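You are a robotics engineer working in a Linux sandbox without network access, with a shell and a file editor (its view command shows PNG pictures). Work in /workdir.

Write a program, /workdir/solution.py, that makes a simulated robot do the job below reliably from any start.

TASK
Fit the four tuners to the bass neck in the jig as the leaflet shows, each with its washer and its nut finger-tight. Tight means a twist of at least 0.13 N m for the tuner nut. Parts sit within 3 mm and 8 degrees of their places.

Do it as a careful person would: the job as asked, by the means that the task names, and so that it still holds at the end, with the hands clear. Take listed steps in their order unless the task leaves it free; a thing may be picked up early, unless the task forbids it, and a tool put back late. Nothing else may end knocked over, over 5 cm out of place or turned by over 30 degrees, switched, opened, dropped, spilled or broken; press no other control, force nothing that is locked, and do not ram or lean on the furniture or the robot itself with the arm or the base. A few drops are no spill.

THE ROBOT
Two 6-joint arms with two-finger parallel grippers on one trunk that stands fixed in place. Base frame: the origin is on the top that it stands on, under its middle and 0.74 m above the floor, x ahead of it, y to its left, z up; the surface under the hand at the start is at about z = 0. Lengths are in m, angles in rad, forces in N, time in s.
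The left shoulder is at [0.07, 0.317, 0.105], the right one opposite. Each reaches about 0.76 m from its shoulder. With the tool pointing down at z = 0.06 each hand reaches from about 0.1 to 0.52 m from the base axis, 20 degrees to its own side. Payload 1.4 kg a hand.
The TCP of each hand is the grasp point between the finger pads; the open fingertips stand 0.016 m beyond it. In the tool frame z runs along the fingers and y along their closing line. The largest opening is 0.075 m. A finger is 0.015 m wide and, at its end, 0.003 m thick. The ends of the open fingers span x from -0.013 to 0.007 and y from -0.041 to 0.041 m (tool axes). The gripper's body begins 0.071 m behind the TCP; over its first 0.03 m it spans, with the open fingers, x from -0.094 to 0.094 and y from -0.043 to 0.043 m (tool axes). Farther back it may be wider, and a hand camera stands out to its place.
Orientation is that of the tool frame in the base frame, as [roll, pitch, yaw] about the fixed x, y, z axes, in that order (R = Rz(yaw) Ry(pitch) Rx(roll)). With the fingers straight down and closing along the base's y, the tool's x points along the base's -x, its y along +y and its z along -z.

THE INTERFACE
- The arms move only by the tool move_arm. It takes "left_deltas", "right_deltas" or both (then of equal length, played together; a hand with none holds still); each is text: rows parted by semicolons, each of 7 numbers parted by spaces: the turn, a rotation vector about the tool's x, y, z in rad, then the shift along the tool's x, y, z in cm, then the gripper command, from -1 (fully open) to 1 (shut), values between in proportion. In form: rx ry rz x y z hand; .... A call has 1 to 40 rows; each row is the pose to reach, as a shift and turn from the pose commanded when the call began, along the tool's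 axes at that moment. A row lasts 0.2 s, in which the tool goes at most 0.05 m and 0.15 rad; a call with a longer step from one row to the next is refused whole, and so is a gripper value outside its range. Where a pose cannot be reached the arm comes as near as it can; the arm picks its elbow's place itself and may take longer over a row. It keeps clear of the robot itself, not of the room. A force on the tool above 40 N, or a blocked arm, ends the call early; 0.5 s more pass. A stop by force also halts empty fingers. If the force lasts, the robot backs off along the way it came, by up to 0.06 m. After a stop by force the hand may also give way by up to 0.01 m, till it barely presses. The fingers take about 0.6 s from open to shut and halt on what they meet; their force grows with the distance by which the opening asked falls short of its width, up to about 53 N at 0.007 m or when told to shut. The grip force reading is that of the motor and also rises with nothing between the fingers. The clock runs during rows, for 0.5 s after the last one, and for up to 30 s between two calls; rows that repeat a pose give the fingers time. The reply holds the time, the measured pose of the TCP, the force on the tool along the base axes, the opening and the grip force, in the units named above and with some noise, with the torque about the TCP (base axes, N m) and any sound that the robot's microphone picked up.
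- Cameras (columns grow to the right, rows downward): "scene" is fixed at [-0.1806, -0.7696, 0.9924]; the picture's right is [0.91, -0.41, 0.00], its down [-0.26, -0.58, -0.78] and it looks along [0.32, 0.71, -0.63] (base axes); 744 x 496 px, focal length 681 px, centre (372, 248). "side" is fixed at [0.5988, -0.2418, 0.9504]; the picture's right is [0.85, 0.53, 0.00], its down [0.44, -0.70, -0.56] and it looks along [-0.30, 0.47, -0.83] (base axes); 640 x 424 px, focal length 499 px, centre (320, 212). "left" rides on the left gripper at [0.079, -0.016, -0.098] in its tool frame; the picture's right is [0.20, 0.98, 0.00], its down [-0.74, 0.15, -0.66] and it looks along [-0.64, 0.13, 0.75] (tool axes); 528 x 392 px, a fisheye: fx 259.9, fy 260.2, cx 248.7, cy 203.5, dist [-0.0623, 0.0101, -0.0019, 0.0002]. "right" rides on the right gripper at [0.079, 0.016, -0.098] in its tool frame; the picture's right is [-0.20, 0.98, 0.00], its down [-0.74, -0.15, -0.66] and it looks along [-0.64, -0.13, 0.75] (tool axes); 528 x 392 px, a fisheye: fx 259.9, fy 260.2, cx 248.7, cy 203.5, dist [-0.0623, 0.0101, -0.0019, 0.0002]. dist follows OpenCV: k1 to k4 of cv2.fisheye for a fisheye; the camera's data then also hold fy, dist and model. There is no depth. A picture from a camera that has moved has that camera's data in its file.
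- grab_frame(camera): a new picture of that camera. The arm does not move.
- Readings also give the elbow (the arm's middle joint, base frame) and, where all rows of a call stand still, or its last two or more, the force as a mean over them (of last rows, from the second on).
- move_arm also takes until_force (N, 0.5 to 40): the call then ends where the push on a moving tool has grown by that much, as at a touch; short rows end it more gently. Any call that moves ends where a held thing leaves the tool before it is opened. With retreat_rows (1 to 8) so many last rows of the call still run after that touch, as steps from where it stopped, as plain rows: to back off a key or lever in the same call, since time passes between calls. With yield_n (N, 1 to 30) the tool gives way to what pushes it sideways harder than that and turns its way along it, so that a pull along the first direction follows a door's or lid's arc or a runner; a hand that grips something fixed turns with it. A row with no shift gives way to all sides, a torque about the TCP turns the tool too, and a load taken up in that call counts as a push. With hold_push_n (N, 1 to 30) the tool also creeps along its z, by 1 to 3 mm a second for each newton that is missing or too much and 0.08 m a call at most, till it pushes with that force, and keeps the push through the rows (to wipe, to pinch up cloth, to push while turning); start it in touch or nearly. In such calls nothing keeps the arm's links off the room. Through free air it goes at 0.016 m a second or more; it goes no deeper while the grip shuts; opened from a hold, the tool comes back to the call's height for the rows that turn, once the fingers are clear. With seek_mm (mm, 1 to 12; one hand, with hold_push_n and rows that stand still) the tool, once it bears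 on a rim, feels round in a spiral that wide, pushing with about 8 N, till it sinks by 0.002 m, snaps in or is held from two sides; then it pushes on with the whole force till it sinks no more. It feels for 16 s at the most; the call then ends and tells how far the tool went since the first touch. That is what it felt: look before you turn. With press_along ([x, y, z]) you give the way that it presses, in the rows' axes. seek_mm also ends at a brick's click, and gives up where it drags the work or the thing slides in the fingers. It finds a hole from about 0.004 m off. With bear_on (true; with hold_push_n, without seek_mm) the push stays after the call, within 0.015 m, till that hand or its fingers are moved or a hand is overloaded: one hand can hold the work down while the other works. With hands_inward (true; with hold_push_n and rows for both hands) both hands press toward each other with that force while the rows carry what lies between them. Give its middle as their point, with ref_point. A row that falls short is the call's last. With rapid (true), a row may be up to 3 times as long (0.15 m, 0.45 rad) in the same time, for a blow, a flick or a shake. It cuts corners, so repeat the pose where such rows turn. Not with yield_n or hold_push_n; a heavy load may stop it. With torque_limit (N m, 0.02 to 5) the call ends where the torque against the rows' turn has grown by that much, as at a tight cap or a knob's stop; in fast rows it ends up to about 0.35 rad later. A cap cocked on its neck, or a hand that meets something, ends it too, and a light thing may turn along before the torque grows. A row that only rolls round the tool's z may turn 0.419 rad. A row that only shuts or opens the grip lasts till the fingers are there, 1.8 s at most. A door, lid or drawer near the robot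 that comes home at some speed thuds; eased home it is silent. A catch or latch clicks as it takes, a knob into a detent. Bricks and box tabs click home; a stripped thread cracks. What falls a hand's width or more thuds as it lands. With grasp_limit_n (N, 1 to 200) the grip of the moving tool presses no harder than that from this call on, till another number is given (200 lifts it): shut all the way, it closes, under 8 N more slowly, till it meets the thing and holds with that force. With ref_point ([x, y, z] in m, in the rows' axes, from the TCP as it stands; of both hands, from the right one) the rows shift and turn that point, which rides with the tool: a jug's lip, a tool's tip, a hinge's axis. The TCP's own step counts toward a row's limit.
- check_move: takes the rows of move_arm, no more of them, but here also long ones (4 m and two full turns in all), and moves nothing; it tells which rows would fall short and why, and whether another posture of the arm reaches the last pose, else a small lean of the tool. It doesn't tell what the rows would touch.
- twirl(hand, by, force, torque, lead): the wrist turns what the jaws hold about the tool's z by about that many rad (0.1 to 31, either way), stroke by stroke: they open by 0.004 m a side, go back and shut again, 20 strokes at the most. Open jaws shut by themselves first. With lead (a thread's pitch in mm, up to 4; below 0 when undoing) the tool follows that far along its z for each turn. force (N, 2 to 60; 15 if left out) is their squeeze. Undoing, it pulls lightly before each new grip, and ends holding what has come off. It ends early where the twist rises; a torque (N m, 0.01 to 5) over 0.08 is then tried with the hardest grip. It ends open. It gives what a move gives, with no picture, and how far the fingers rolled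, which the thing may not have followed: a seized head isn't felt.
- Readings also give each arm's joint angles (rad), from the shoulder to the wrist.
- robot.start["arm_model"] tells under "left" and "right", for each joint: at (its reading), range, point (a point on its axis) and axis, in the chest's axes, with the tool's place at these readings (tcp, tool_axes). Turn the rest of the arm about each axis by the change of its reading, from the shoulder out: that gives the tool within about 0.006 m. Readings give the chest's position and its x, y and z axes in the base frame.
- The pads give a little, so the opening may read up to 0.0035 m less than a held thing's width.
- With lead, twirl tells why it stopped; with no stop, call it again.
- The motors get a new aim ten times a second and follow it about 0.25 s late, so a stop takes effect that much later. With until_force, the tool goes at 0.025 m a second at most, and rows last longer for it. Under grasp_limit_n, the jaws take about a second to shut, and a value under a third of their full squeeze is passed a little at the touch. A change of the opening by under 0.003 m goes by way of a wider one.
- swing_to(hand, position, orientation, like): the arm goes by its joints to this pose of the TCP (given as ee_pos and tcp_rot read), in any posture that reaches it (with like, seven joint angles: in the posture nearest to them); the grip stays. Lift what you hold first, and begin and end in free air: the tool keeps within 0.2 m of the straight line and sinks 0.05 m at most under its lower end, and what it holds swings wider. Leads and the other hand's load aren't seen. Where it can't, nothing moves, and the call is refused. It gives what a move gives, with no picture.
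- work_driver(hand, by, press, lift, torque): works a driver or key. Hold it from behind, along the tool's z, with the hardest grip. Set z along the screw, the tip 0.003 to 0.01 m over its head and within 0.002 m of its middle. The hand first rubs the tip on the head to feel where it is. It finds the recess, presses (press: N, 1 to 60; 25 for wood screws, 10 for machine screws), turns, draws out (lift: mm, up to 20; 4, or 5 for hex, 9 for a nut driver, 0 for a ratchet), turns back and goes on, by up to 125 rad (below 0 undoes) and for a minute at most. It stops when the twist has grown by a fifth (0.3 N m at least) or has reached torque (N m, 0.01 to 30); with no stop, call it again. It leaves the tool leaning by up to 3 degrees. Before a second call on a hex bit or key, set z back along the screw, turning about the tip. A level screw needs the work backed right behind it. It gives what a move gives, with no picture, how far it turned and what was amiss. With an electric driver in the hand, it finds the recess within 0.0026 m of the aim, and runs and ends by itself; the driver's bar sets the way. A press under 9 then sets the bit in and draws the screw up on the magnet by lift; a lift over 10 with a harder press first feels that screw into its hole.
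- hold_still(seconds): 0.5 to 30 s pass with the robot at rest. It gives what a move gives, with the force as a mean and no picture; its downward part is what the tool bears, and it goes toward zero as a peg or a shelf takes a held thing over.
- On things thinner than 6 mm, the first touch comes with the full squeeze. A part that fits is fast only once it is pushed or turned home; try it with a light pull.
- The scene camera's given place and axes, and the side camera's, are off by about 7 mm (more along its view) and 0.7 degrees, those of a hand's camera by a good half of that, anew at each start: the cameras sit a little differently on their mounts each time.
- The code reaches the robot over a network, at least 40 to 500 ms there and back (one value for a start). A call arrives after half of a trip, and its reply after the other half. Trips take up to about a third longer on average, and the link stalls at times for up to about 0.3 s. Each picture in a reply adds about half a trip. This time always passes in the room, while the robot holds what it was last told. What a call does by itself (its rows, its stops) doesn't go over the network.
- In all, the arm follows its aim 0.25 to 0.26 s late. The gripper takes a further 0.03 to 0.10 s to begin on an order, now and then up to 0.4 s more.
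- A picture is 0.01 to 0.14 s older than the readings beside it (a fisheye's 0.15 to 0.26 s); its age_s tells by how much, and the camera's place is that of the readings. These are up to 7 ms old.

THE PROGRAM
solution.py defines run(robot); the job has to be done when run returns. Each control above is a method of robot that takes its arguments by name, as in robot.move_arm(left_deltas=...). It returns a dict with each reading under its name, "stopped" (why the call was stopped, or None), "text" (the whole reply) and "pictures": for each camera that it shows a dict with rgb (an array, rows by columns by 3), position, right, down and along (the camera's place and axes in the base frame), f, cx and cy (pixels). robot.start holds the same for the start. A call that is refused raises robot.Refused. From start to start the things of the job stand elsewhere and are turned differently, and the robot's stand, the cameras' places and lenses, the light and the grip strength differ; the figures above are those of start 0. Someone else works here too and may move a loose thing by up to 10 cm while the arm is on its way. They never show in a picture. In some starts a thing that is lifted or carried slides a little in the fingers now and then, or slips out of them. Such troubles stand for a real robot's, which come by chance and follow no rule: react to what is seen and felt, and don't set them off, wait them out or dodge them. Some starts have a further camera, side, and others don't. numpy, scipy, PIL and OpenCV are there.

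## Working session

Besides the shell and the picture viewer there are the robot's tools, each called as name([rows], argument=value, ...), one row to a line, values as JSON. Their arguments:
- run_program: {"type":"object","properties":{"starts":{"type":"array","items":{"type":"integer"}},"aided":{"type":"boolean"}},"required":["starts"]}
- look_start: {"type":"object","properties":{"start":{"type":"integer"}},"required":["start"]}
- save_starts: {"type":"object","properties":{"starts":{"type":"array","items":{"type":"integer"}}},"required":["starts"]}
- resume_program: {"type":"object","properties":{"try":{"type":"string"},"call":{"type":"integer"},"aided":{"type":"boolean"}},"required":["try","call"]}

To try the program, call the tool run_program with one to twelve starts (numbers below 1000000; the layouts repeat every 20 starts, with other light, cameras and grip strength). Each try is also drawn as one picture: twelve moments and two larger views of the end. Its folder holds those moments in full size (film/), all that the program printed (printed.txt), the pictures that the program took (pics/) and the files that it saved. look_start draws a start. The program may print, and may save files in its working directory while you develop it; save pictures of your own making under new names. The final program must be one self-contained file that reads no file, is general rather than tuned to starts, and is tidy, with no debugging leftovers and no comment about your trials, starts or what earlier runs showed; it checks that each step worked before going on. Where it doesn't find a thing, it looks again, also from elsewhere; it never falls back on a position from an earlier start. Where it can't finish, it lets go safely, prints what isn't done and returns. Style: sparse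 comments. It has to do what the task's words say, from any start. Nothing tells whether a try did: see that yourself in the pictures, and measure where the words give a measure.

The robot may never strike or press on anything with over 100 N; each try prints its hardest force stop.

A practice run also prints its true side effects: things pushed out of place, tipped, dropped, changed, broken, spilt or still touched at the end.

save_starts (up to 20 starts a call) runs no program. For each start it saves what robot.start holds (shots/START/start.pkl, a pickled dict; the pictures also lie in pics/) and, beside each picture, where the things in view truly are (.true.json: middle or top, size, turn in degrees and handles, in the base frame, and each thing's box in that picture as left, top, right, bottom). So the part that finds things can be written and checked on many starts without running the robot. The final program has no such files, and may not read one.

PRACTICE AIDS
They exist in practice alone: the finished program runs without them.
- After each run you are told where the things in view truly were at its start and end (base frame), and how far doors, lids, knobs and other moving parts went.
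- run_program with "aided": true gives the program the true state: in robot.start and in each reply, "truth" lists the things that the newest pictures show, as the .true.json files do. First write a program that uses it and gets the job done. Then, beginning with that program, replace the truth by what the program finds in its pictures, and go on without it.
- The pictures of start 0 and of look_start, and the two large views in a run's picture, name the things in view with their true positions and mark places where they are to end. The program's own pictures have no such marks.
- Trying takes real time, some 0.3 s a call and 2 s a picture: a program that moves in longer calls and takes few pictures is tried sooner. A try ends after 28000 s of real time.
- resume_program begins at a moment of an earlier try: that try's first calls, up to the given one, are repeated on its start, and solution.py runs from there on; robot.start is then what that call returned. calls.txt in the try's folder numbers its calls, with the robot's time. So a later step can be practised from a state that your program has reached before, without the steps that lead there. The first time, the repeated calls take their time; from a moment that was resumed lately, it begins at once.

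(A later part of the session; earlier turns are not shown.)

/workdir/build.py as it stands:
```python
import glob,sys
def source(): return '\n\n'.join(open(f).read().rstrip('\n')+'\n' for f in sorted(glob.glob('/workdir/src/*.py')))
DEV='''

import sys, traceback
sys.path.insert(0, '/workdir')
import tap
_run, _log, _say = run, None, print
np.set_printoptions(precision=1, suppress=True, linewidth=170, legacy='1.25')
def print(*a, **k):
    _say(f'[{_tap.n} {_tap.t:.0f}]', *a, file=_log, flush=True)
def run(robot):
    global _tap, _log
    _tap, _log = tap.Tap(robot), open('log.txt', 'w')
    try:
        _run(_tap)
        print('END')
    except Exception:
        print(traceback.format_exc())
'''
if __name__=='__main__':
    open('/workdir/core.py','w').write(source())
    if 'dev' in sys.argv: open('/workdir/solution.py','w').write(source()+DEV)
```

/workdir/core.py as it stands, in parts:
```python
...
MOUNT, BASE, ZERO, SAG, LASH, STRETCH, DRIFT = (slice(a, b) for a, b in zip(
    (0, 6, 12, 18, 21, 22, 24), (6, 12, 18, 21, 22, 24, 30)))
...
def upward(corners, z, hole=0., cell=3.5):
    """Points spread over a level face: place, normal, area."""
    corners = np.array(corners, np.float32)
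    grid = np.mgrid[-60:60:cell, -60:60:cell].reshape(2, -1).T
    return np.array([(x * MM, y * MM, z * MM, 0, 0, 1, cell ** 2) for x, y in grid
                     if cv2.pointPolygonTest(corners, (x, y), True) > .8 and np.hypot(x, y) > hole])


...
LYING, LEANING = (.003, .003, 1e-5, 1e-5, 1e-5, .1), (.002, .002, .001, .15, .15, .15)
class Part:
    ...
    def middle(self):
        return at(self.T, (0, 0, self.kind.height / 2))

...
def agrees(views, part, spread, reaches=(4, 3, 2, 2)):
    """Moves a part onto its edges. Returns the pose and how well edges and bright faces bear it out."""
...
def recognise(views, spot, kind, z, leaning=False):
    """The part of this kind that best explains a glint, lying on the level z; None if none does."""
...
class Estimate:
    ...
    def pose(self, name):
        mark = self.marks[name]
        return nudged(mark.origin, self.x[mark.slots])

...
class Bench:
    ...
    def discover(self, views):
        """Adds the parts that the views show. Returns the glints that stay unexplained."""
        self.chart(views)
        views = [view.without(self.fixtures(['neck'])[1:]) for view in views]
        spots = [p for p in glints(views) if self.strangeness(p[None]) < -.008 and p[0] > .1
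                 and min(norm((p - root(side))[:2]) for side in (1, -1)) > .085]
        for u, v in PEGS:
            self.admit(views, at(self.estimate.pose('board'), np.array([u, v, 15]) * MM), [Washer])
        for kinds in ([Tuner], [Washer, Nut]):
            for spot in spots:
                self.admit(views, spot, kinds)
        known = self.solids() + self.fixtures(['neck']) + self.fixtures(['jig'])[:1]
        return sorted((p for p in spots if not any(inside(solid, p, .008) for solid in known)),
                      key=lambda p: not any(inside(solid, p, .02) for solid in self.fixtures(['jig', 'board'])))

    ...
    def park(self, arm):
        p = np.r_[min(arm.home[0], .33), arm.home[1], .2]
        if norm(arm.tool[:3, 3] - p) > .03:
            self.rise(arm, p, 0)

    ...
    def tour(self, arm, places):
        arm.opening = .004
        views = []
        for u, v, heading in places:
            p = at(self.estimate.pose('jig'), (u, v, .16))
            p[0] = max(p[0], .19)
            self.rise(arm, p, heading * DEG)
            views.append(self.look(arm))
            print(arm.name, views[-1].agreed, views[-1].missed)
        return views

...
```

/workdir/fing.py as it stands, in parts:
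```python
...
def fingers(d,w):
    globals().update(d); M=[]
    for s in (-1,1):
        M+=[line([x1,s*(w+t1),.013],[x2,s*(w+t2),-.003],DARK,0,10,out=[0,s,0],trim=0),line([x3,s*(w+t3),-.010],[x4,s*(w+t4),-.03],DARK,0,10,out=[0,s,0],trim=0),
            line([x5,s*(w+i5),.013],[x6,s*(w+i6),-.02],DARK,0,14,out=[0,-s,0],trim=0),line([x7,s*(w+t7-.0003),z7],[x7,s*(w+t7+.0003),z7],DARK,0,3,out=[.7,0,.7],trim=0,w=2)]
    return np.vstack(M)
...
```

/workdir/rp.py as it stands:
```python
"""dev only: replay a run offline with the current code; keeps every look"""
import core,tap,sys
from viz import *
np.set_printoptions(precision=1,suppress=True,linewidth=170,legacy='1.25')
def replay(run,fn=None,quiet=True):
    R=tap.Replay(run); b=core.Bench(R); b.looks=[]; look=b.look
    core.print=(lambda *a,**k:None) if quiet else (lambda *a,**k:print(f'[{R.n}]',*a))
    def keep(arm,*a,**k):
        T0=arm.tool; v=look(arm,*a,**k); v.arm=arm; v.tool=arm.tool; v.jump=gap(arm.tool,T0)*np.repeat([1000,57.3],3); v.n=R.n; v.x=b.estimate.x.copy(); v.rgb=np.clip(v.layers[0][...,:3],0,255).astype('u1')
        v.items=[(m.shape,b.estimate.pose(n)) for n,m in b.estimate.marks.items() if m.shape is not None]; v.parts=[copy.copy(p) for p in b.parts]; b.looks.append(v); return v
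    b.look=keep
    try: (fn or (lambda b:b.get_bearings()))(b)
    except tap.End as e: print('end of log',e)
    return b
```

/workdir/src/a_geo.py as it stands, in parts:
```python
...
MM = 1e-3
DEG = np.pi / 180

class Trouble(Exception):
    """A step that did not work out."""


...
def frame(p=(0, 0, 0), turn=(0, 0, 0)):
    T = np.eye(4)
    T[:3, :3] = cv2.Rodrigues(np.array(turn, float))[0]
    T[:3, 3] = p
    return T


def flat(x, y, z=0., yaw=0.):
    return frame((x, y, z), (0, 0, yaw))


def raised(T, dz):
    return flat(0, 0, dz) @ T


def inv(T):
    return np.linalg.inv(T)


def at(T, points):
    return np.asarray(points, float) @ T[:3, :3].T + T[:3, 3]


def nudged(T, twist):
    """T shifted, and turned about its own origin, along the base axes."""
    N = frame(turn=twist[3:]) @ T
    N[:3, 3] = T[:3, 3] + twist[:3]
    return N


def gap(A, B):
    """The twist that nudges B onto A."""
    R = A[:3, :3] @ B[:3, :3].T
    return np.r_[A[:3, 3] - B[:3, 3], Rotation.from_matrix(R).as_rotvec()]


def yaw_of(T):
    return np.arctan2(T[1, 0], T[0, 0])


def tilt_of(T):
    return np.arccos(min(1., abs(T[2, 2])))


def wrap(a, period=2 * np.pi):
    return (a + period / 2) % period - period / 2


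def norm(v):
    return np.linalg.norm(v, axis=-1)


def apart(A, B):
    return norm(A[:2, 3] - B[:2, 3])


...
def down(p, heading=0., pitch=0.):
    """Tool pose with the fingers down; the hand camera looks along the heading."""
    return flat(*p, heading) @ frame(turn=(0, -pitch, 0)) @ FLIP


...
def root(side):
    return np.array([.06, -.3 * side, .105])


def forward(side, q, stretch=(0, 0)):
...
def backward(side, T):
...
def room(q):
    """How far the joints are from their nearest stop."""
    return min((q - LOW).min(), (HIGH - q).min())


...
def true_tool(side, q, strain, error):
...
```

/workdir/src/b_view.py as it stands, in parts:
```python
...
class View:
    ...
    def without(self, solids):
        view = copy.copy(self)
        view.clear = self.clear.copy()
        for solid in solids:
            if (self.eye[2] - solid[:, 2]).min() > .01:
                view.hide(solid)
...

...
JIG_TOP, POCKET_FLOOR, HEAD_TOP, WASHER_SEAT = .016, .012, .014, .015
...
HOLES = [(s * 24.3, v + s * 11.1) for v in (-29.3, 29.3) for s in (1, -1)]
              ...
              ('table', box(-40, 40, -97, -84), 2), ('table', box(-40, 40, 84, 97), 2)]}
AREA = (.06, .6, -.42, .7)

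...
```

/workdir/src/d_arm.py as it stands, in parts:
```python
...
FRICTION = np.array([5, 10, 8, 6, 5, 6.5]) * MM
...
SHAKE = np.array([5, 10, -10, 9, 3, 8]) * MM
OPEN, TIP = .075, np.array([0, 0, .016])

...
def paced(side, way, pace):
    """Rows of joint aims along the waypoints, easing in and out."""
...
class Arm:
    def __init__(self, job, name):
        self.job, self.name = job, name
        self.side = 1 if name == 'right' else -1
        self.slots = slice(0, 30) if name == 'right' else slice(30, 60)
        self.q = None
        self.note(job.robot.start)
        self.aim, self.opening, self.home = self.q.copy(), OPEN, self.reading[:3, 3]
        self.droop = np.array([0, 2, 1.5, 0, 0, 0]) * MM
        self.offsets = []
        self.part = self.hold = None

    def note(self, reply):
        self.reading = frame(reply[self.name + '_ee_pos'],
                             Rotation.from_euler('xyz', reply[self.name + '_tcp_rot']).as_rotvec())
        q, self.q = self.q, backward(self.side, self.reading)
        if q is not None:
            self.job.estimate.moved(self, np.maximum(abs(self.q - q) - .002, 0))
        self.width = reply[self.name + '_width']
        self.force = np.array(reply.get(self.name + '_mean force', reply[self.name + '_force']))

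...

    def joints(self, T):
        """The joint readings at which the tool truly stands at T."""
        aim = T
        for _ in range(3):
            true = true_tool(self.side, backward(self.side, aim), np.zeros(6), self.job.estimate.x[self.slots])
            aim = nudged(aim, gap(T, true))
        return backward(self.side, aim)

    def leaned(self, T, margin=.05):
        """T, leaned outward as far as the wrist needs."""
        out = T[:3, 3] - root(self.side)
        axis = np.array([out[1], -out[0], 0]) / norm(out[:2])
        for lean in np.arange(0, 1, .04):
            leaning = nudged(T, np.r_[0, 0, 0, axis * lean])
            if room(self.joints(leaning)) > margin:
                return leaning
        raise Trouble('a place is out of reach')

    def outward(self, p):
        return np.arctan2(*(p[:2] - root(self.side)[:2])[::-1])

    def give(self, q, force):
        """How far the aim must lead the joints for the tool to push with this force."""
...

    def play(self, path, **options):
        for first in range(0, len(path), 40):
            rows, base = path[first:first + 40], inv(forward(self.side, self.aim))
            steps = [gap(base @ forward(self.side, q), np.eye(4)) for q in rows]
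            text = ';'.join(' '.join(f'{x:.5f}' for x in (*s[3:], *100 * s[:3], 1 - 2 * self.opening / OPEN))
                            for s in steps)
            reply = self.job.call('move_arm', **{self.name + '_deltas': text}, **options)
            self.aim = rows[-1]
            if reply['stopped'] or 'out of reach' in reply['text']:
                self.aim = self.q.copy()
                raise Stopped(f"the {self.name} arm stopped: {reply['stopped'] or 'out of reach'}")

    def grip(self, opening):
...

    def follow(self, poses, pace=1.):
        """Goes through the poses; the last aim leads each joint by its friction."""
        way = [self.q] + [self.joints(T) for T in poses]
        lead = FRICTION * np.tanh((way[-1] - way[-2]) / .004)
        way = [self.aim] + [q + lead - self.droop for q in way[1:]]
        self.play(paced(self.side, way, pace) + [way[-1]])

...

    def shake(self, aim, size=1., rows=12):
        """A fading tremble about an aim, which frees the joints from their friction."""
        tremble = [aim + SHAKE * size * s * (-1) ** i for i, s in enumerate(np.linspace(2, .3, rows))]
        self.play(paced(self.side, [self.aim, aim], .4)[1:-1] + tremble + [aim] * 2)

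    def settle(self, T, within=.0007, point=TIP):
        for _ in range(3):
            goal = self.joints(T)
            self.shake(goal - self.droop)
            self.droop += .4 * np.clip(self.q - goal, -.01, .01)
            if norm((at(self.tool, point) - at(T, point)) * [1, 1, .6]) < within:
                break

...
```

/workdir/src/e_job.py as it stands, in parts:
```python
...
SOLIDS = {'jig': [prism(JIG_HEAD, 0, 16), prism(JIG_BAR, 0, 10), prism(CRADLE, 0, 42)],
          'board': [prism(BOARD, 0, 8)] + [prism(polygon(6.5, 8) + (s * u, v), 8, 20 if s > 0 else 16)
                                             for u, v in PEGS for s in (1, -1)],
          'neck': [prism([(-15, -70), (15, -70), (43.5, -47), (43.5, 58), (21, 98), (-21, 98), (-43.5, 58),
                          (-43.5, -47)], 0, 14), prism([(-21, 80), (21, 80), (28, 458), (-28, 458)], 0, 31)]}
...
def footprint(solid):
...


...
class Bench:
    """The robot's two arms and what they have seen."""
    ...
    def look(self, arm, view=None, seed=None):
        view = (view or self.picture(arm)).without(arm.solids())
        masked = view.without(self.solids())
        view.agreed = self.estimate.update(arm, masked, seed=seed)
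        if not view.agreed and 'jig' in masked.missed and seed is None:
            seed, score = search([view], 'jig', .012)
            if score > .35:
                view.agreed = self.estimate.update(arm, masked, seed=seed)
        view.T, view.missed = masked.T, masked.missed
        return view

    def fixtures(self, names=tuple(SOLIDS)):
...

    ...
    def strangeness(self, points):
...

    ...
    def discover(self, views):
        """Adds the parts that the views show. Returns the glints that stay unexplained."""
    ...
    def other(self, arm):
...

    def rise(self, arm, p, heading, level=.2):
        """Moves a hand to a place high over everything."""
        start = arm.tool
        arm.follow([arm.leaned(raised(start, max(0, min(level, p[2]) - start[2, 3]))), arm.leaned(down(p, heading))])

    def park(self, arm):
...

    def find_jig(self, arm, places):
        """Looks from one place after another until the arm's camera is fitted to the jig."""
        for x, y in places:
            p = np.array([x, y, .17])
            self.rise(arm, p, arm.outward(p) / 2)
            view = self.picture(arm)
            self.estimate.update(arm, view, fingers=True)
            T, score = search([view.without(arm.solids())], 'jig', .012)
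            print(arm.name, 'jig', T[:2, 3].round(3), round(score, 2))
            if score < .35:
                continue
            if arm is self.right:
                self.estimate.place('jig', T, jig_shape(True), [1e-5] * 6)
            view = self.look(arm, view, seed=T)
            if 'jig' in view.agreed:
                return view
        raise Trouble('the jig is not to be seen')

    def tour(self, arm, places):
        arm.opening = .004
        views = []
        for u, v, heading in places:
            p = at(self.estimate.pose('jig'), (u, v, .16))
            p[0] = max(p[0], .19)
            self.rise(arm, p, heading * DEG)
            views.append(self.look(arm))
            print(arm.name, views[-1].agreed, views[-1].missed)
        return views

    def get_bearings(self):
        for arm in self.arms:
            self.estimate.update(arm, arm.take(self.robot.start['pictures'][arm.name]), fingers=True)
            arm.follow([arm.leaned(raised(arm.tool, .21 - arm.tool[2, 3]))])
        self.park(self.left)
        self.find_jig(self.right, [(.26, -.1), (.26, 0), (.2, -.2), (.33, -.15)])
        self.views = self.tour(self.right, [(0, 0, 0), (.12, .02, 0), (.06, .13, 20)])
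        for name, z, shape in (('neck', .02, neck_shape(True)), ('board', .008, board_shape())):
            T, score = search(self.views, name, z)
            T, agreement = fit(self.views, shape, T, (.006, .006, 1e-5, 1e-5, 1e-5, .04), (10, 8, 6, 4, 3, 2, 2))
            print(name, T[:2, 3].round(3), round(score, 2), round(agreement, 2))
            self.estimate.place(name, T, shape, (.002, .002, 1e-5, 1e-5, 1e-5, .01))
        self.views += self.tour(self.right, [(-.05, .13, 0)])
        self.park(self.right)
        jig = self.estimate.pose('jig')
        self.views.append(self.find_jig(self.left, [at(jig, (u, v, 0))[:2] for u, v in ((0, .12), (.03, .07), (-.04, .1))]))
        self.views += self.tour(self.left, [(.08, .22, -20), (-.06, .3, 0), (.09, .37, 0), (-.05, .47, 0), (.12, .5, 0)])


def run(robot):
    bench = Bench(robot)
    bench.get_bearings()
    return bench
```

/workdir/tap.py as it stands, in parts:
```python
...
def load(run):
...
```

```bash
cd /workdir && python - <<'E'
s=open('/workdir/src/e_job.py').read()
s=s[:s.index('def run(robot)')].rstrip('\n')+'\n'
s=s.replace("            print(arm.name, views[-1].agreed, views[-1].missed)\n","")
s=s.replace("print(arm.name, 'jig', T[:2, 3].round(3), round(score, 2))","log(arm.name, 'jig', T[:2, 3] / MM, round(score, 2))").replace("print(name, T[:2, 3].round(3), round(score, 2), round(agreement, 2))","log(name, T[:2, 3] / MM, round(score, 2), round(agreement, 2))")
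s=s.replace('''        view.T, view.missed = masked.T, masked.missed
''','''        view.T, view.missed = masked.T, masked.missed
        log('look', arm.name, view.agreed, view.missed or '', mm(gap(arm.tool, before)))
''').replace('''        masked = view.without(self.solids())
''','''        masked = view.without(self.solids())
        before = arm.tool  # log
''')
s=s.replace('''        arm.follow([arm.leaned(raised(start, max(0, min(level, p[2]) - start[2, 3]))), arm.leaned(down(p, heading))])''','''        arm.follow([arm.leaned(raised(start, max(0, min(level, p[2]) - start[2, 3])))], [arm.leaned(down(p, heading))])''')
s=s.replace('''        jig = self.estimate.pose('jig')
        self.views.append(''','''        jig = self.estimate.pose('jig')
        self.views.append(''')
open('/workdir/src/e_bench.py','w').write(s)
import os; os.remove('/workdir/src/e_job.py')
s=open('/workdir/src/d_arm.py').read()
a=s.index('    def follow('); b=s.index('    def shake(')
s=s[:a]+'''    def follow(self, *legs, pace=1.):
        """Goes through the poses of each leg; the aims lead the joints by their friction."""
        q, path = self.q, [self.aim]
        for poses in legs:
            way = [q] + [self.joints(T) for T in poses]
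            if abs(way[-1] - q).max() > .002:
                lead = FRICTION * np.tanh((way[-1] - way[-2]) / .004)
                path += paced(self.side, path[-1:] + [q + lead - self.droop for q in way[1:]], pace)
            q = way[-1]
        self.play(path[1:] + path[-1:])

    def straight(self, T, start=None):
        start = self.tool if start is None else start
        twist = gap(T, start)
        n = int(norm(twist[:3]) / .015) + 1
        return [nudged(start, twist * (i + 1) / n) for i in range(n)]

    def line(self, T, pace=.4):
        self.follow(self.straight(T), pace=pace)

    def miss(self, T, point=TIP):
        return at(self.tool, point) - at(T, point)

'''+s[b:]
s=s.replace('''            if norm((at(self.tool, point) - at(T, point)) * [1, 1, .6]) < within:''','''            log(' settle', self.miss(T, point) / MM, self.droop / MM)
            if norm(self.miss(T, point) * [1, 1, .6]) < within:''')
open('/workdir/src/d_arm.py','w').write(s)
s=open('/workdir/src/a_geo.py').read()
s=s.replace('''class Trouble(''','''def log(*words): pass  # log
def mm(twist): return twist * np.repeat([1000, 57.3], 3)  # log


class Trouble(''')
open('/workdir/src/a_geo.py','w').write(s)
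s=open('/workdir/build.py').read()
s=s.replace('''def print(*a, **k):
    _say(f'[{_tap.n} {_tap.t:.0f}]', *a, file=_log, flush=True)
''','''def log(*a, **k):
    _say(f'[{_tap.n} {_tap.t:.0f}]', *a, file=_log, flush=True)
print = log
''')
open('/workdir/build.py','w').write(s)
s=open('/workdir/rp.py').read()
s=s.replace("core.print=(","core.print=core.log=(").replace("core.Bench(R)","core.Job(R)").replace("b.get_bearings()","b.work()")
open('/workdir/rp.py','w').write(s)
E
cat > src/f_hands.py <<'E'
# ---------------------------------------------------------------- picking up and putting down

def hand_points(width):
    """Points on the fingers and the corners of the gripper's body, in the tool frame."""
    rows = [(x, y, -71) for x in (-94, 0, 94) for y in (-43, 43)]
    for z in np.r_[16, 13:-50:-5]:
        far, thick = np.interp(z, (-54, 13, 16), (-68, -7, -4)), np.interp(z, (-54, -10, 16), (25, 7, 3))
        rows += [(x, s * (width / 2 / MM + t), z) for x in np.linspace(far, 6.5, int((6.5 - far) / 7) + 2)
                 for s in (-1, 1) for t in (0, thick)]
    return np.array(rows) * MM


class Obstacles:
    """Upright prisms around some solids, and the table. Height above them counts fourfold."""

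    def __init__(self, solids):
        self.planes = np.zeros((len(solids) + 1, 16, 4)) - [0, 0, 0, 1]
        self.planes[:, -1] = 0, 0, 4, 0
        for planes, solid in zip(self.planes, solids):
            hull = cv2.approxPolyDP(footprint(solid), 3e-4, True)[:15, 0]
            out = (np.roll(hull, -1, 0) - hull)[:, ::-1] * [1, -1]
            out /= norm(out)[:, None]
            planes[:len(hull), :2], planes[:len(hull), 3] = out, -(solid[:, :2] @ out.T).max(0)
            planes[-1, 3] = -4 * solid[:, 2].max()

    def distances(self, points):
        return (self.planes[..., :3] @ points.T + self.planes[..., 3:]).max(1).min(0)

    def clearance(self, points):
        return self.distances(points).min()


def fingertips(p, heading, pitch=0.):
    """The tool pose with the fingertips' lowest corner on the level of p."""
    return down(p + [0, 0, .006 * abs(np.sin(pitch))], heading, pitch) @ frame(-TIP)


class Hands(Bench):
    def obstacles(self, skip=None):
        return Obstacles(self.fixtures() + self.solids(skip))

    def travel(self, arm, T):
        """Takes a hand over whatever is in the way; a load is carried no higher than it has to be."""
        start, obstacles = arm.tool, self.obstacles(arm.part)
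        points = hand_points(arm.opening if arm.part is None else arm.width)
        if arm.part:
            points = np.vstack([points] + [at(inv(start), solid) for solid in arm.part.solids()])
        lowest = max(min(start[2, 3], .13), T[2, 3], 0 if arm.part or apart(start, T) < .02 else .095)
        for level in np.arange(lowest, max(lowest, .2) + .01, .01):
            over = [arm.leaned(raised(P, max(level - P[2, 3], 0))) for P in (start, T)]
            way = np.linspace(*map(arm.joints, over), 3 + int(apart(start, T) / .02 + norm(gap(start, T)[3:]) / .3))
            tools = (true_tool(arm.side, q, np.zeros(6), self.estimate.x[arm.slots]) for q in way)
            if all(obstacles.clearance(at(tool, points) - [0, 0, .008]) > .012 for tool in tools):
                break
        arm.follow(over[:1], over[1:], [T])

    def effort(self, arm, T, points, obstacles, lift):
        """How awkward a tool pose is; infinite if it does not fit or cannot be left upward."""
        q = arm.joints(T)
        slack = min(room(q), room(arm.joints(raised(T, lift))))
        clear = obstacles.clearance(at(T, points)) if slack > .04 else 0
        if clear < .0015:
            return np.inf
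        strange = self.strangeness(at(T, [(-.094, 0, -.071), (.11, 0, -.09), (0, -.06, -.07), (0, .06, -.07)])).max()
        return (3 * tilt_of(T) + .2 * q[5] ** 2 + 4 * max(.2 - slack, 0) + 300 * max(.0045 - clear, 0)
                + 30 * max(strange, 0))

    def grasps(self, arm, part, steepest):
        """The ways to take hold of a part, easiest first: (effort, tool pose)."""
        kind, obstacles = part.kind, self.obstacles(part)
        tip, headings = at(part.T, (0, 0, kind.grip)), yaw_of(part.T) + kind.turns
        if part.leans:
            tip = part.middle - [0, 0, .005]
            headings = np.arctan2(part.T[1, 2], part.T[0, 2]) + np.array([0, 180, -10, 170, 10, 190]) * DEG
        points = np.r_[hand_points(kind.width), hand_points(kind.width + SPARE)]
        found = []
        for heading in headings:
            for pitch in np.arange(0, steepest + 1, 10) * DEG:
                T = fingertips(tip, heading, pitch)
                effort = self.effort(arm, T, points, obstacles, kind.height - kind.grip + .02)
                if effort < np.inf:
                    found.append((effort, T))
        return sorted(found, key=lambda pair: pair[0])

    def stance(self, arm, part, hold, places, lift):
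        """The easiest of the places for a part held so: (effort, the part's pose)."""
        obstacles, points = self.obstacles(part), hand_points(part.kind.width + SPARE)
        return min(((self.effort(arm, T @ inv(hold), points, obstacles, lift), T) for T in places),
                   key=lambda pair: pair[0], default=(np.inf, None))

    def confirm(self, view, part):
        """Fits a lying part to a close view; whether it is there."""
        views = [view.without(self.solids(part))]
        if part.leans:
            T, agreement = agrees(views + part.views, part, LEANING)
            part.T = T if agreement > .4 else part.T
            return agreement > .05
        T, agreement = agrees(views, part, LYING, (8, 6, 4, 3, 2, 2))
        log(' confirm', part.kind.name, round(agreement, 2), mm(gap(T, part.T)))
        if agreement < .5:
            spot = at(part.T, -part.kind.guesses[0][0][:3, 3] + [0, 0, .007])
            found = recognise(views, spot, part.kind, part.T[2, 3])
            if found is None:
                return False
            T = found.T
        part.T = T
        return True

    def pick(self, arm, part, T):
        kind, hold = part.kind, inv(T) @ part.T
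        self.park(self.other(arm))
        arm.opening = kind.width + SPARE
        self.travel(arm, raised(T, kind.height - kind.grip + .016))
        if not self.confirm(self.look(arm), part):
            self.parts.remove(part)
            raise Trouble(f'a {kind.name} is no longer where it was')
        moved = part.T @ inv(hold)
        turn = 0 if kind is Washer else wrap(yaw_of(moved) - yaw_of(T), np.diff(kind.turns)[0] if kind is Nut else 2 * np.pi)
        T = nudged(T, np.r_[part.middle - at(T @ hold, (0, 0, kind.height / 2)), 0, 0, turn])
        arm.follow(arm.straight(raised(T, .008)), arm.straight(T, raised(T, .008)), pace=.4)
        log(' down', arm.miss(T) / MM, arm.force)
        if norm(arm.miss(T)) > .002:
            arm.settle(T, .0015)
        hold = inv(arm.tool) @ part.T
        hold[1, 3] -= at(hold, (0, 0, kind.grip if kind is Tuner else kind.height / 2))[1]
        arm.grip(0)
        log(' grip', kind.name, round(arm.width / MM, 1), arm.miss(T) / MM, arm.force)
        if not kind.width - .0045 < arm.width < kind.width + .004:
            raise Trouble(f'the fingers missed a {kind.name}')
        arm.part, arm.hold = part, hold
        arm.line(raised(T, .016))

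    def check_hold(self, arm):
        """Measures how the part sits in the fingers."""
        view, part = self.look(arm), arm.part
        part.T = arm.tool @ arm.hold
        T, agreement = agrees([view], part, (.0015, .0015, .0007, .04, .04, .06), (6, 4, 3, 2, 2))
        log(' hold', round(agreement, 2), mm(gap(inv(arm.tool) @ T, arm.hold)), round(arm.width / MM, 1))
        if agreement > .45:
            part.T, arm.hold = T, inv(arm.tool) @ T
        return agreement > .45

    def let_go(self, arm, lift=True):
        part, arm.part = arm.part, None
        arm.grip(part.kind.width + SPARE)
        if lift:
            top = max(solid[:, 2].max() for solid in part.solids())
            arm.line(arm.leaned(raised(arm.tool, top + .016 - at(arm.tool, TIP)[2])), .6)

    def free_spots(self, part, user):
        """Clear places on the table that `user` reaches with ease, nearest to the part first."""
        grid = np.mgrid[.13:.46:.01, -.3:.56:.01, 0:1].reshape(3, -1).T
        reach = norm((grid - root(user.side))[:, :2])
        grid = grid[(reach > .2) & (reach < .41) & (self.strangeness(grid) < -.045)]
        jig = self.estimate.pose('jig')
        solids = self.fixtures() + self.solids(part) + [at(jig, solid * MM) for solid in SOLIDS['neck']]
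        clear = Obstacles([solid + [0, 0, 1] for solid in solids]).distances(grid + [0, 0, .5])
        grid, clear = grid[clear > .03], clear[clear > .03]
        return grid[np.argsort(norm(grid - part.T[:3, 3]) - 4 * np.minimum(clear, .05))]

    def shift(self, part, user):
        """Lays a part flat on a clear place within easy reach of `user`."""
        options = [(effort + .3 * (arm is not user), arm, T) for arm in self.arms
                   for effort, T in self.grasps(arm, part, 40)[:3]]
        obstacles, spots = self.obstacles(part), self.free_spots(part, user)
        for _, arm, T in sorted(options, key=lambda option: option[0]):
            hold, lying = inv(T) @ part.T, part.T
            if part.leans:
                axis = np.cross(lying[:3, 2], (0, 0, 1))
                lying = nudged(lying, np.r_[0, 0, 0, axis / norm(axis) * min(tilt_of(lying), 35 * DEG)])
            lying = frame(-lying[:3, 3]) @ lying
            points = np.vstack(Part(part.kind, lying).solids())
            lowest = min(points[:, 2].min(), at(lying @ inv(hold), hand_points(arm.width))[:, 2].min() - .001)
            for p in spots[norm((spots - root(arm.side))[:, :2]) < .48][:40]:
                turns = [flat(*p[:2], -lowest, yaw) for yaw in np.arange(0, 360, 20) * DEG]
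                places = [turn @ lying for turn in turns if obstacles.clearance(at(turn, points) + [0, 0, .004]) > .01]
                effort, place = self.stance(arm, part, hold, places, .03)
                if effort < 3 * tilt_of(lying @ inv(hold)) + 1:
                    log('shift', part.kind.name, arm.name, part.T[:3, 3] / MM, round(tilt_of(T) / DEG), 'to', p / MM)
                    self.pick(arm, part, T)
                    target = place @ inv(hold)
                    self.travel(arm, raised(target, .014))
                    arm.line(target, .25)
                    log(' put', arm.miss(target) / MM, arm.force)
                    if norm(arm.miss(target)[2:]) > .0012:
                        arm.settle(target, .0015)
                    self.let_go(arm)
                    part.T = flat(*part.middle[:2], 0, yaw_of(part.T))
                    return
        raise Trouble(f'there is no way to move a {part.kind.name}')

    def fetch(self, part, places, steepest, lift):
        """Picks a part up in a hand that can set it at one of the places. Returns the hand."""
        for _ in range(3):
            best = (np.inf,)
            for arm in self.arms if not part.leans else ():
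                for effort, T in self.grasps(arm, part, steepest):
                    if effort >= best[0]:
                        break
                    total = effort + self.stance(arm, part, inv(T) @ part.T, places, lift)[0]
                    best = min(best, (total, arm, T), key=lambda option: option[0])
            if best[0] < 2.5:
                log('fetch', part.kind.name, best[1].name, round(best[0], 2), part.T[:3, 3] / MM, round(tilt_of(best[2]) / DEG))
                self.pick(best[1], part, best[2])
                return best[1]
            self.shift(part, self.fitter)
        raise Trouble(f'no hand can bring a {part.kind.name} to its place')
E
sed -i 's/^OPEN, TIP = .075, /OPEN, SPARE, TIP = .075, .012, /' src/d_arm.py
cat > src/g_job.py <<'E'
# ---------------------------------------------------------------- the job

class Job(Hands):
    @property
    def fitter(self):
        """The arm that is best placed for the jig's head."""
        head = self.estimate.pose('jig')[:3, 3]
        return min(self.arms, key=lambda arm: abs(norm((head - root(arm.side))[:2]) - .27))

    def pocket(self, post):
        u, v = HOLES[post]
        return self.estimate.pose('jig') @ flat(u * MM, v * MM, POCKET_FLOOR, 0 if u > 0 else np.pi)

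    def open_posts(self, kind):
        return sorted({0, 1, 2, 3} - {part.post for part in self.parts if part.kind is kind})

    def loose(self, kind):
        return sorted((part for part in self.parts if part.kind is kind and part.post is None),
                      key=lambda part: apart(part.T, self.estimate.pose('jig')))

    def seat_tuner(self, part):
        posts = self.open_posts(Tuner)
        arm = self.fetch(part, [self.pocket(post) for post in posts], 10, .03)
        post = min(posts, key=lambda post: self.stance(arm, part, arm.hold, [self.pocket(post)], .03)[0])
        self.travel(arm, raised(self.pocket(post) @ inv(arm.hold), .016))
        self.check_hold(arm)
        T, base = self.pocket(post) @ inv(arm.hold), arm.hold[:3, 3]
        arm.settle(raised(T, .008), point=base)
        self.check_hold(arm)
        T = self.pocket(post) @ inv(arm.hold)
        log(' above', mm(gap(part.T, self.pocket(post))))
        if norm(arm.miss(T, base)[:2]) > .0007:
            arm.settle(raised(T, .008), point=base)
        for size in (0, .7, 1, 1.5):
            q = arm.joints(T)
            aim = q - arm.droop + arm.give(q, (0, 0, -3))
            arm.shake(aim, size, 8 if size else 2)
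            log(' seat', size, mm(gap(part.T, self.pocket(post))), arm.force)
            if arm.miss(T, base)[2] < .0015:
                break
        self.let_go(arm)
        part.T = self.pocket(post)
        view = self.look(arm).without(self.solids(part))
        T, agreement = agrees([view], part, (.002, .002, .002, .1, .1, .1))
        log('seated', post, round(agreement, 2), mm(gap(T, part.T)))
        part.post = post

    def work(self):
        self.get_bearings()
        self.discover(self.views)
        log([(part.kind.name[0], *(part.T[:3, 3] / MM).round()) for part in self.parts])
        for part in self.loose(Tuner):
            self.seat_tuner(part)


def run(robot):
    Job(robot).work()
E
python build.py dev && cat > tmp/dry.py <<'E'
"""dry run of the planning: real survey replayed, then a perfect arm and blind confirmations"""
import sys,time; sys.path.insert(0,'/workdir')
from rp import *
run=sys.argv[1]; b=replay(run,lambda b:(b.get_bearings(),b.discover(b.views)))
class F:
    def __init__(s): s.r=[e[2] for e in tap.load(run) if e[0]=='move_arm'][-1]; s.t=0
    def move_arm(s,**k):
        for a in b.arms:
            h=a.name
            if h+'_deltas' in k:
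                T=forward(a.side,a.aim); R=np.array([r.split() for r in k[h+'_deltas'].split(';')],float); P=[T]+[T@frame(r[3:6]/100,r[:3]) for r in R]
                d=np.array([gap(b,a) for a,b in zip(P,P[1:])]); assert norm(d[:,:3]).max()<.05 and norm(d[:,3:]).max()<.15,d
                assert min(room(backward(a.side,p)) for p in P)>0
                s.t+=.2*len(R)+.8; T=forward(a.side,backward(a.side,P[-1])+a.droop); s.r[h+'_ee_pos']=T[:3,3]; s.r[h+'_tcp_rot']=Rotation.from_matrix(T[:3,:3]).as_euler('xyz'); s.r[h+'_width']=a.opening or .0135
        return s.r
b.robot=F(); b.look=lambda arm:b.views[-1]; b.confirm=lambda v,p:True; b.check_hold=lambda a:True
core.log=lambda *a:(a[0][0]!=' ') and print(round(b.robot.t),round(time.time()-t0),*a); t0=time.time()
for part in b.loose(Tuner): b.seat_tuner(part)
E
python tmp/dry.py 008_start8
```

```text
0 1 fetch tuner left 0.65 [324.7 219.3  -0. ] 0
28 1 seated 3 0.0 [0. 0. 0. 0. 0. 0.]
28 2 fetch tuner left 0.65 [304.2 346.3  -0. ] 0
59 2 seated 2 0.0 [0. 0. 0. 0. 0. 0.]
59 4 shift tuner left [145.1 354.   -0. ] 0 to [140. 100.   0.]
88 5 fetch tuner right 0.27 [139.6  99.7   0. ] 0
119 5 seated 0 0.0 [0. 0. 0. 0. 0. 0.]
119 6 shift tuner left [448.6 481.6  -0. ] 10 to [170.  90.   0.]
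150 7 fetch tuner right 0.09 [170.   89.9   0. ] 0
181 7 seated 1 0.0 [0. 0. 0. 0. 0. 0.]
```

```bash
cd /workdir && python - <<'E'
import re
s=open('/workdir/src/d_arm.py').read()
s=s.replace('''    def joints(self, T):''','''    @property
    def foot(self):
        return root(self.side) + self.job.estimate.x[self.slots][BASE][:3]

    def reach(self, points):
        return norm((points - self.foot)[..., :2])

    def joints(self, T):''')
s=s.replace("out = T[:3, 3] - root(self.side)","out = T[:3, 3] - self.foot").replace("(p[:2] - root(self.side)[:2])[::-1]","(p - self.foot)[1::-1]")
s=s.replace("self.q.copy(), OPEN, self.reading[:3, 3]","self.q.copy(), OPEN, self.reading[:3, 3] - root(self.side)")
open('/workdir/src/d_arm.py','w').write(s)
s=open('/workdir/src/e_bench.py').read()
s=s.replace("p = np.r_[min(arm.home[0], .33), arm.home[1], .2]","p = np.r_[arm.foot[:2] + np.minimum(arm.home[:2], (.27, 1)), .2]")
s=s.replace("""< -.008 and p[0] > .1
                 and min(norm((p - root(side))[:2]) for side in (1, -1)) > .085]""","""< -.008
                 and all(arm.reach(p) > .085 for arm in self.arms)]""")
s=s.replace("p[0] = max(p[0], .19)","p[0] = max(p[0], arm.foot[0] + .13)")
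open('/workdir/src/e_bench.py','w').write(s)
s=open('/workdir/src/f_hands.py').read()
s=s.replace("reach = norm((grid - root(user.side))[:, :2])","reach = user.reach(grid)").replace("norm((spots - root(arm.side))[:, :2]) < .48","arm.reach(spots) < .48")
open('/workdir/src/f_hands.py','w').write(s)
s=open('/workdir/src/g_job.py').read()
s=s.replace("abs(norm((head - root(arm.side))[:2]) - .27)","abs(arm.reach(head) - .27)")
open('/workdir/src/g_job.py','w').write(s)
s=open('/workdir/src/b_view.py').read()
s=s.replace("AREA = (.06, .6, -.42, .7)","AREA = (.04, .64, -.42, .72)")
open('/workdir/src/b_view.py','w').write(s)
E
python build.py dev && python tmp/dry.py 008_start14 && git add -A src build.py tap.py rp.py viz.py >/dev/null && git commit -qm "tuner phase"
```

```text
0 1 fetch tuner right 0.14 [375.9 -93.    0. ] 0
30 1 seated 1 0.0 [0. 0. 0. 0. 0. 0.]
30 2 fetch tuner left 1.46 [303.1 145.3  -0. ] 0
61 2 seated 3 0.0 [0. 0. 0. 0. 0. 0.]
61 4 shift tuner left [325.9 298.7  -0. ] 0 to [160.  10.   0.]
91 5 fetch tuner right 0.17 [159.9   9.9   0. ] 0
121 5 seated 2 0.0 [0. 0. 0. 0. 0. 0.]
121 7 shift tuner left [211.3 369.1   0. ] 0 to [130.  90.   0.]
154 8 fetch tuner right 1.37 [129.6  89.7   0. ] 0
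187 8 seated 0 0.0 [0. 0. 0. 0. 0. 0.]bash: git: command not found
```

run_program(starts=[7,0,15])

```text
start 7: the program ran to its end; ended at 64 s after 32 calls; force stops 0; side effects: bass tuner2 is still touched; picture: runs/009_start7/film.png
truly, at the start (base frame, m): bass neck middle [0.466, -0.03, 0.016], turned -89.0 degrees; bass tuner middle [0.407, 0.374, 0.027], turned 24.0 degrees; tuner washer middle [0.338, 0.075, 0.016], turned 90.0 degrees; bass tuner middle [0.352, 0.239, 0.027], turned -99.0 degrees; tuner washer middle [0.338, 0.035, 0.016], turned 90.0 degrees; bass tuner middle [0.355, 0.171, 0.027], turned -76.0 degrees; tuner washer middle [0.338, -0.005, 0.016], turned 90.0 degrees; bass tuner middle [0.311, 0.351, 0.027], turned 159.0 degrees; tuner washer middle [0.338, -0.045, 0.016], turned 90.0 degrees; tuner nut middle [0.25, 0.149, 0.014], turned -68.0 degrees; tuner nut middle [0.237, 0.192, 0.014], turned 78.0 degrees; tuner nut middle [0.371, -0.11, 0.004], turned 42.0 degrees; tuner nut middle [0.29, -0.048, 0.004], turned 113.0 degrees; scrap tray middle [0.392, -0.395, 0.016], turned -90.0 degrees; blown tube middle [0.247, -0.405, 0.052], turned -90.0 degrees; tube rest middle [0.247, -0.405, 0.01], turned -90.0 degrees
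truly, at the end (base frame, m): bass neck middle [0.466, -0.03, 0.016], turned -89.0 degrees; bass tuner middle [0.407, 0.374, 0.027], turned 24.0 degrees; tuner washer middle [0.338, 0.075, 0.016], turned 90.0 degrees; bass tuner middle [0.352, 0.239, 0.027], turned -99.0 degrees; tuner washer middle [0.338, 0.035, 0.016], turned 90.0 degrees; bass tuner middle [0.304, -0.194, 0.071], turned -91.0 degrees; tuner washer middle [0.338, -0.005, 0.016], turned 90.0 degrees; bass tuner middle [0.311, 0.351, 0.027], turned 159.0 degrees; tuner washer middle [0.338, -0.045, 0.016], turned 90.0 degrees; tuner nut middle [0.25, 0.149, 0.014], turned -68.0 degrees; tuner nut middle [0.237, 0.192, 0.014], turned 78.0 degrees; tuner nut middle [0.371, -0.11, 0.004], turned 42.0 degrees; tuner nut middle [0.29, -0.048, 0.004], turned 113.0 degrees; blown tube middle [0.247, -0.405, 0.052], turned -90.0 degrees; peg board middle [0.357, 0.015, 0.01], turned -90.0 degrees; tube rest middle [0.247, -0.405, 0.01], turned -90.0 degrees

start 0: the program ran to its end; ended at 234 s after 104 calls; force stops 0; side effects: none; picture: runs/009_start0/film.png
truly, at the start (base frame, m): bass neck middle [0.471, 0.268, 0.016], turned -91.0 degrees; bass tuner middle [0.435, 0.572, 0.027], turned -88.0 degrees; tuner washer middle [0.337, 0.273, 0.016], turned 92.0 degrees; bass tuner middle [0.161, 0.475, 0.027], turned -73.0 degrees; tuner washer middle [0.339, 0.233, 0.016], turned 92.0 degrees; bass tuner middle [0.346, 0.419, 0.027], turned -96.0 degrees; tuner washer middle [0.34, 0.193, 0.016], turned 92.0 degrees; bass tuner middle [0.37, 0.346, 0.027], turned -95.0 degrees; tuner washer middle [0.341, 0.154, 0.016], turned 92.0 degrees; tuner nut middle [0.336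, 0.541, 0.004], turned 142.0 degrees; tuner nut middle [0.338, 0.053, 0.004], turned 32.0 degrees; tuner nut middle [0.244, 0.331, 0.014], turned 160.0 degrees; tuner nut middle [0.284, 0.179, 0.009], turned -145.0 degrees; thumb nut middle [0.297, -0.304, 0.067], turned -90.0 degrees; scrap tray middle [0.392, -0.195, 0.016], turned -90.0 degrees; tube cage middle [0.297, -0.43, 0.123], turned -90.0 degrees
truly, at the end (base frame, m): bass neck middle [0.471, 0.268, 0.016], turned -91.0 degrees; bass tuner middle [0.301, 0.004, 0.039], turned -90.0 degrees; tuner washer middle [0.337, 0.273, 0.016], turned 92.0 degrees; bass tuner middle [0.211, 0.053, 0.039], turned 90.0 degrees; tuner washer middle [0.339, 0.233, 0.016], turned 92.0 degrees; bass tuner middle [0.211, -0.007, 0.038], turned 92.0 degrees; tuner washer middle [0.34, 0.193, 0.016], turned 92.0 degrees; bass tuner middle [0.301, 0.064, 0.041], turned -88.0 degrees; tuner washer middle [0.341, 0.154, 0.016], turned 92.0 degrees; tuner nut middle [0.336, 0.541, 0.004], turned 142.0 degrees; tuner nut middle [0.338, 0.053, 0.004], turned 32.0 degrees; tuner nut middle [0.244, 0.331, 0.014], turned 160.0 degrees; tuner nut middle [0.284, 0.179, 0.009], turned -145.0 degrees; thumb nut middle [0.297, -0.304, 0.067], turned -90.0 degrees; tube cage middle [0.297, -0.43, 0.123], turned -90.0 degrees; blown tube middle [0.247, -0.205, 0.052], turned -90.0 degrees

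start 15: the program ran to its end; ended at 108 s after 50 calls; force stops 0; side effects: bass tuner2 is still touched; picture: runs/009_start15/film.png
truly, at the start (base frame, m): bass neck middle [0.474, -0.014, 0.016], turned -91.0 degrees; bass tuner middle [0.359, 0.351, 0.027], turned -46.0 degrees; tuner washer middle [0.338, 0.075, 0.016], turned 90.0 degrees; bass tuner middle [0.36, 0.269, 0.027], turned -113.0 degrees; tuner washer middle [0.338, 0.035, 0.016], turned 90.0 degrees; bass tuner middle [0.356, 0.195, 0.027], turned -96.0 degrees; tuner washer middle [0.338, -0.005, 0.016], turned 90.0 degrees; bass tuner middle [0.371, 0.132, 0.027], turned -93.0 degrees; tuner washer middle [0.338, -0.045, 0.016], turned 90.0 degrees; tuner nut middle [0.239, 0.338, 0.004], turned 162.0 degrees; tuner nut middle [0.349, -0.152, 0.004], turned -62.0 degrees; tuner nut middle [0.275, 0.181, 0.014], turned 37.0 degrees; tuner nut middle [0.337, -0.103, 0.004], turned 86.0 degrees; scrap tray middle [0.392, -0.395, 0.016], turned -90.0 degrees; blown tube middle [0.247, -0.405, 0.052], turned -90.0 degrees; tube rest middle [0.247, -0.405, 0.01], turned -90.0 degrees
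truly, at the end (base frame, m): bass neck middle [0.474, -0.014, 0.016], turned -91.0 degrees; bass tuner middle [0.359, 0.351, 0.027], turned -46.0 degrees; tuner washer middle [0.338, 0.075, 0.016], turned 90.0 degrees; bass tuner middle [0.36, 0.269, 0.027], turned -113.0 degrees; tuner washer middle [0.338, 0.035, 0.016], turned 90.0 degrees; bass tuner middle [0.297, -0.186, 0.051], turned -90.0 degrees; tuner washer middle [0.338, -0.005, 0.016], turned 90.0 degrees; bass tuner middle [0.213, -0.148, 0.039], turned 91.0 degrees; tuner washer middle [0.338, -0.045, 0.016], turned 90.0 degrees; tuner nut middle [0.239, 0.338, 0.004], turned 162.0 degrees; tuner nut middle [0.349, -0.152, 0.004], turned -62.0 degrees; tuner nut middle [0.275, 0.181, 0.014], turned 37.0 degrees; tuner nut middle [0.337, -0.103, 0.004], turned 86.0 degrees; blown tube middle [0.247, -0.405, 0.052], turned -90.0 degrees; peg board middle [0.357, 0.015, 0.01], turned -90.0 degrees; scrap tray middle [0.392, -0.395, 0.016], turned -90.0 degrees
```

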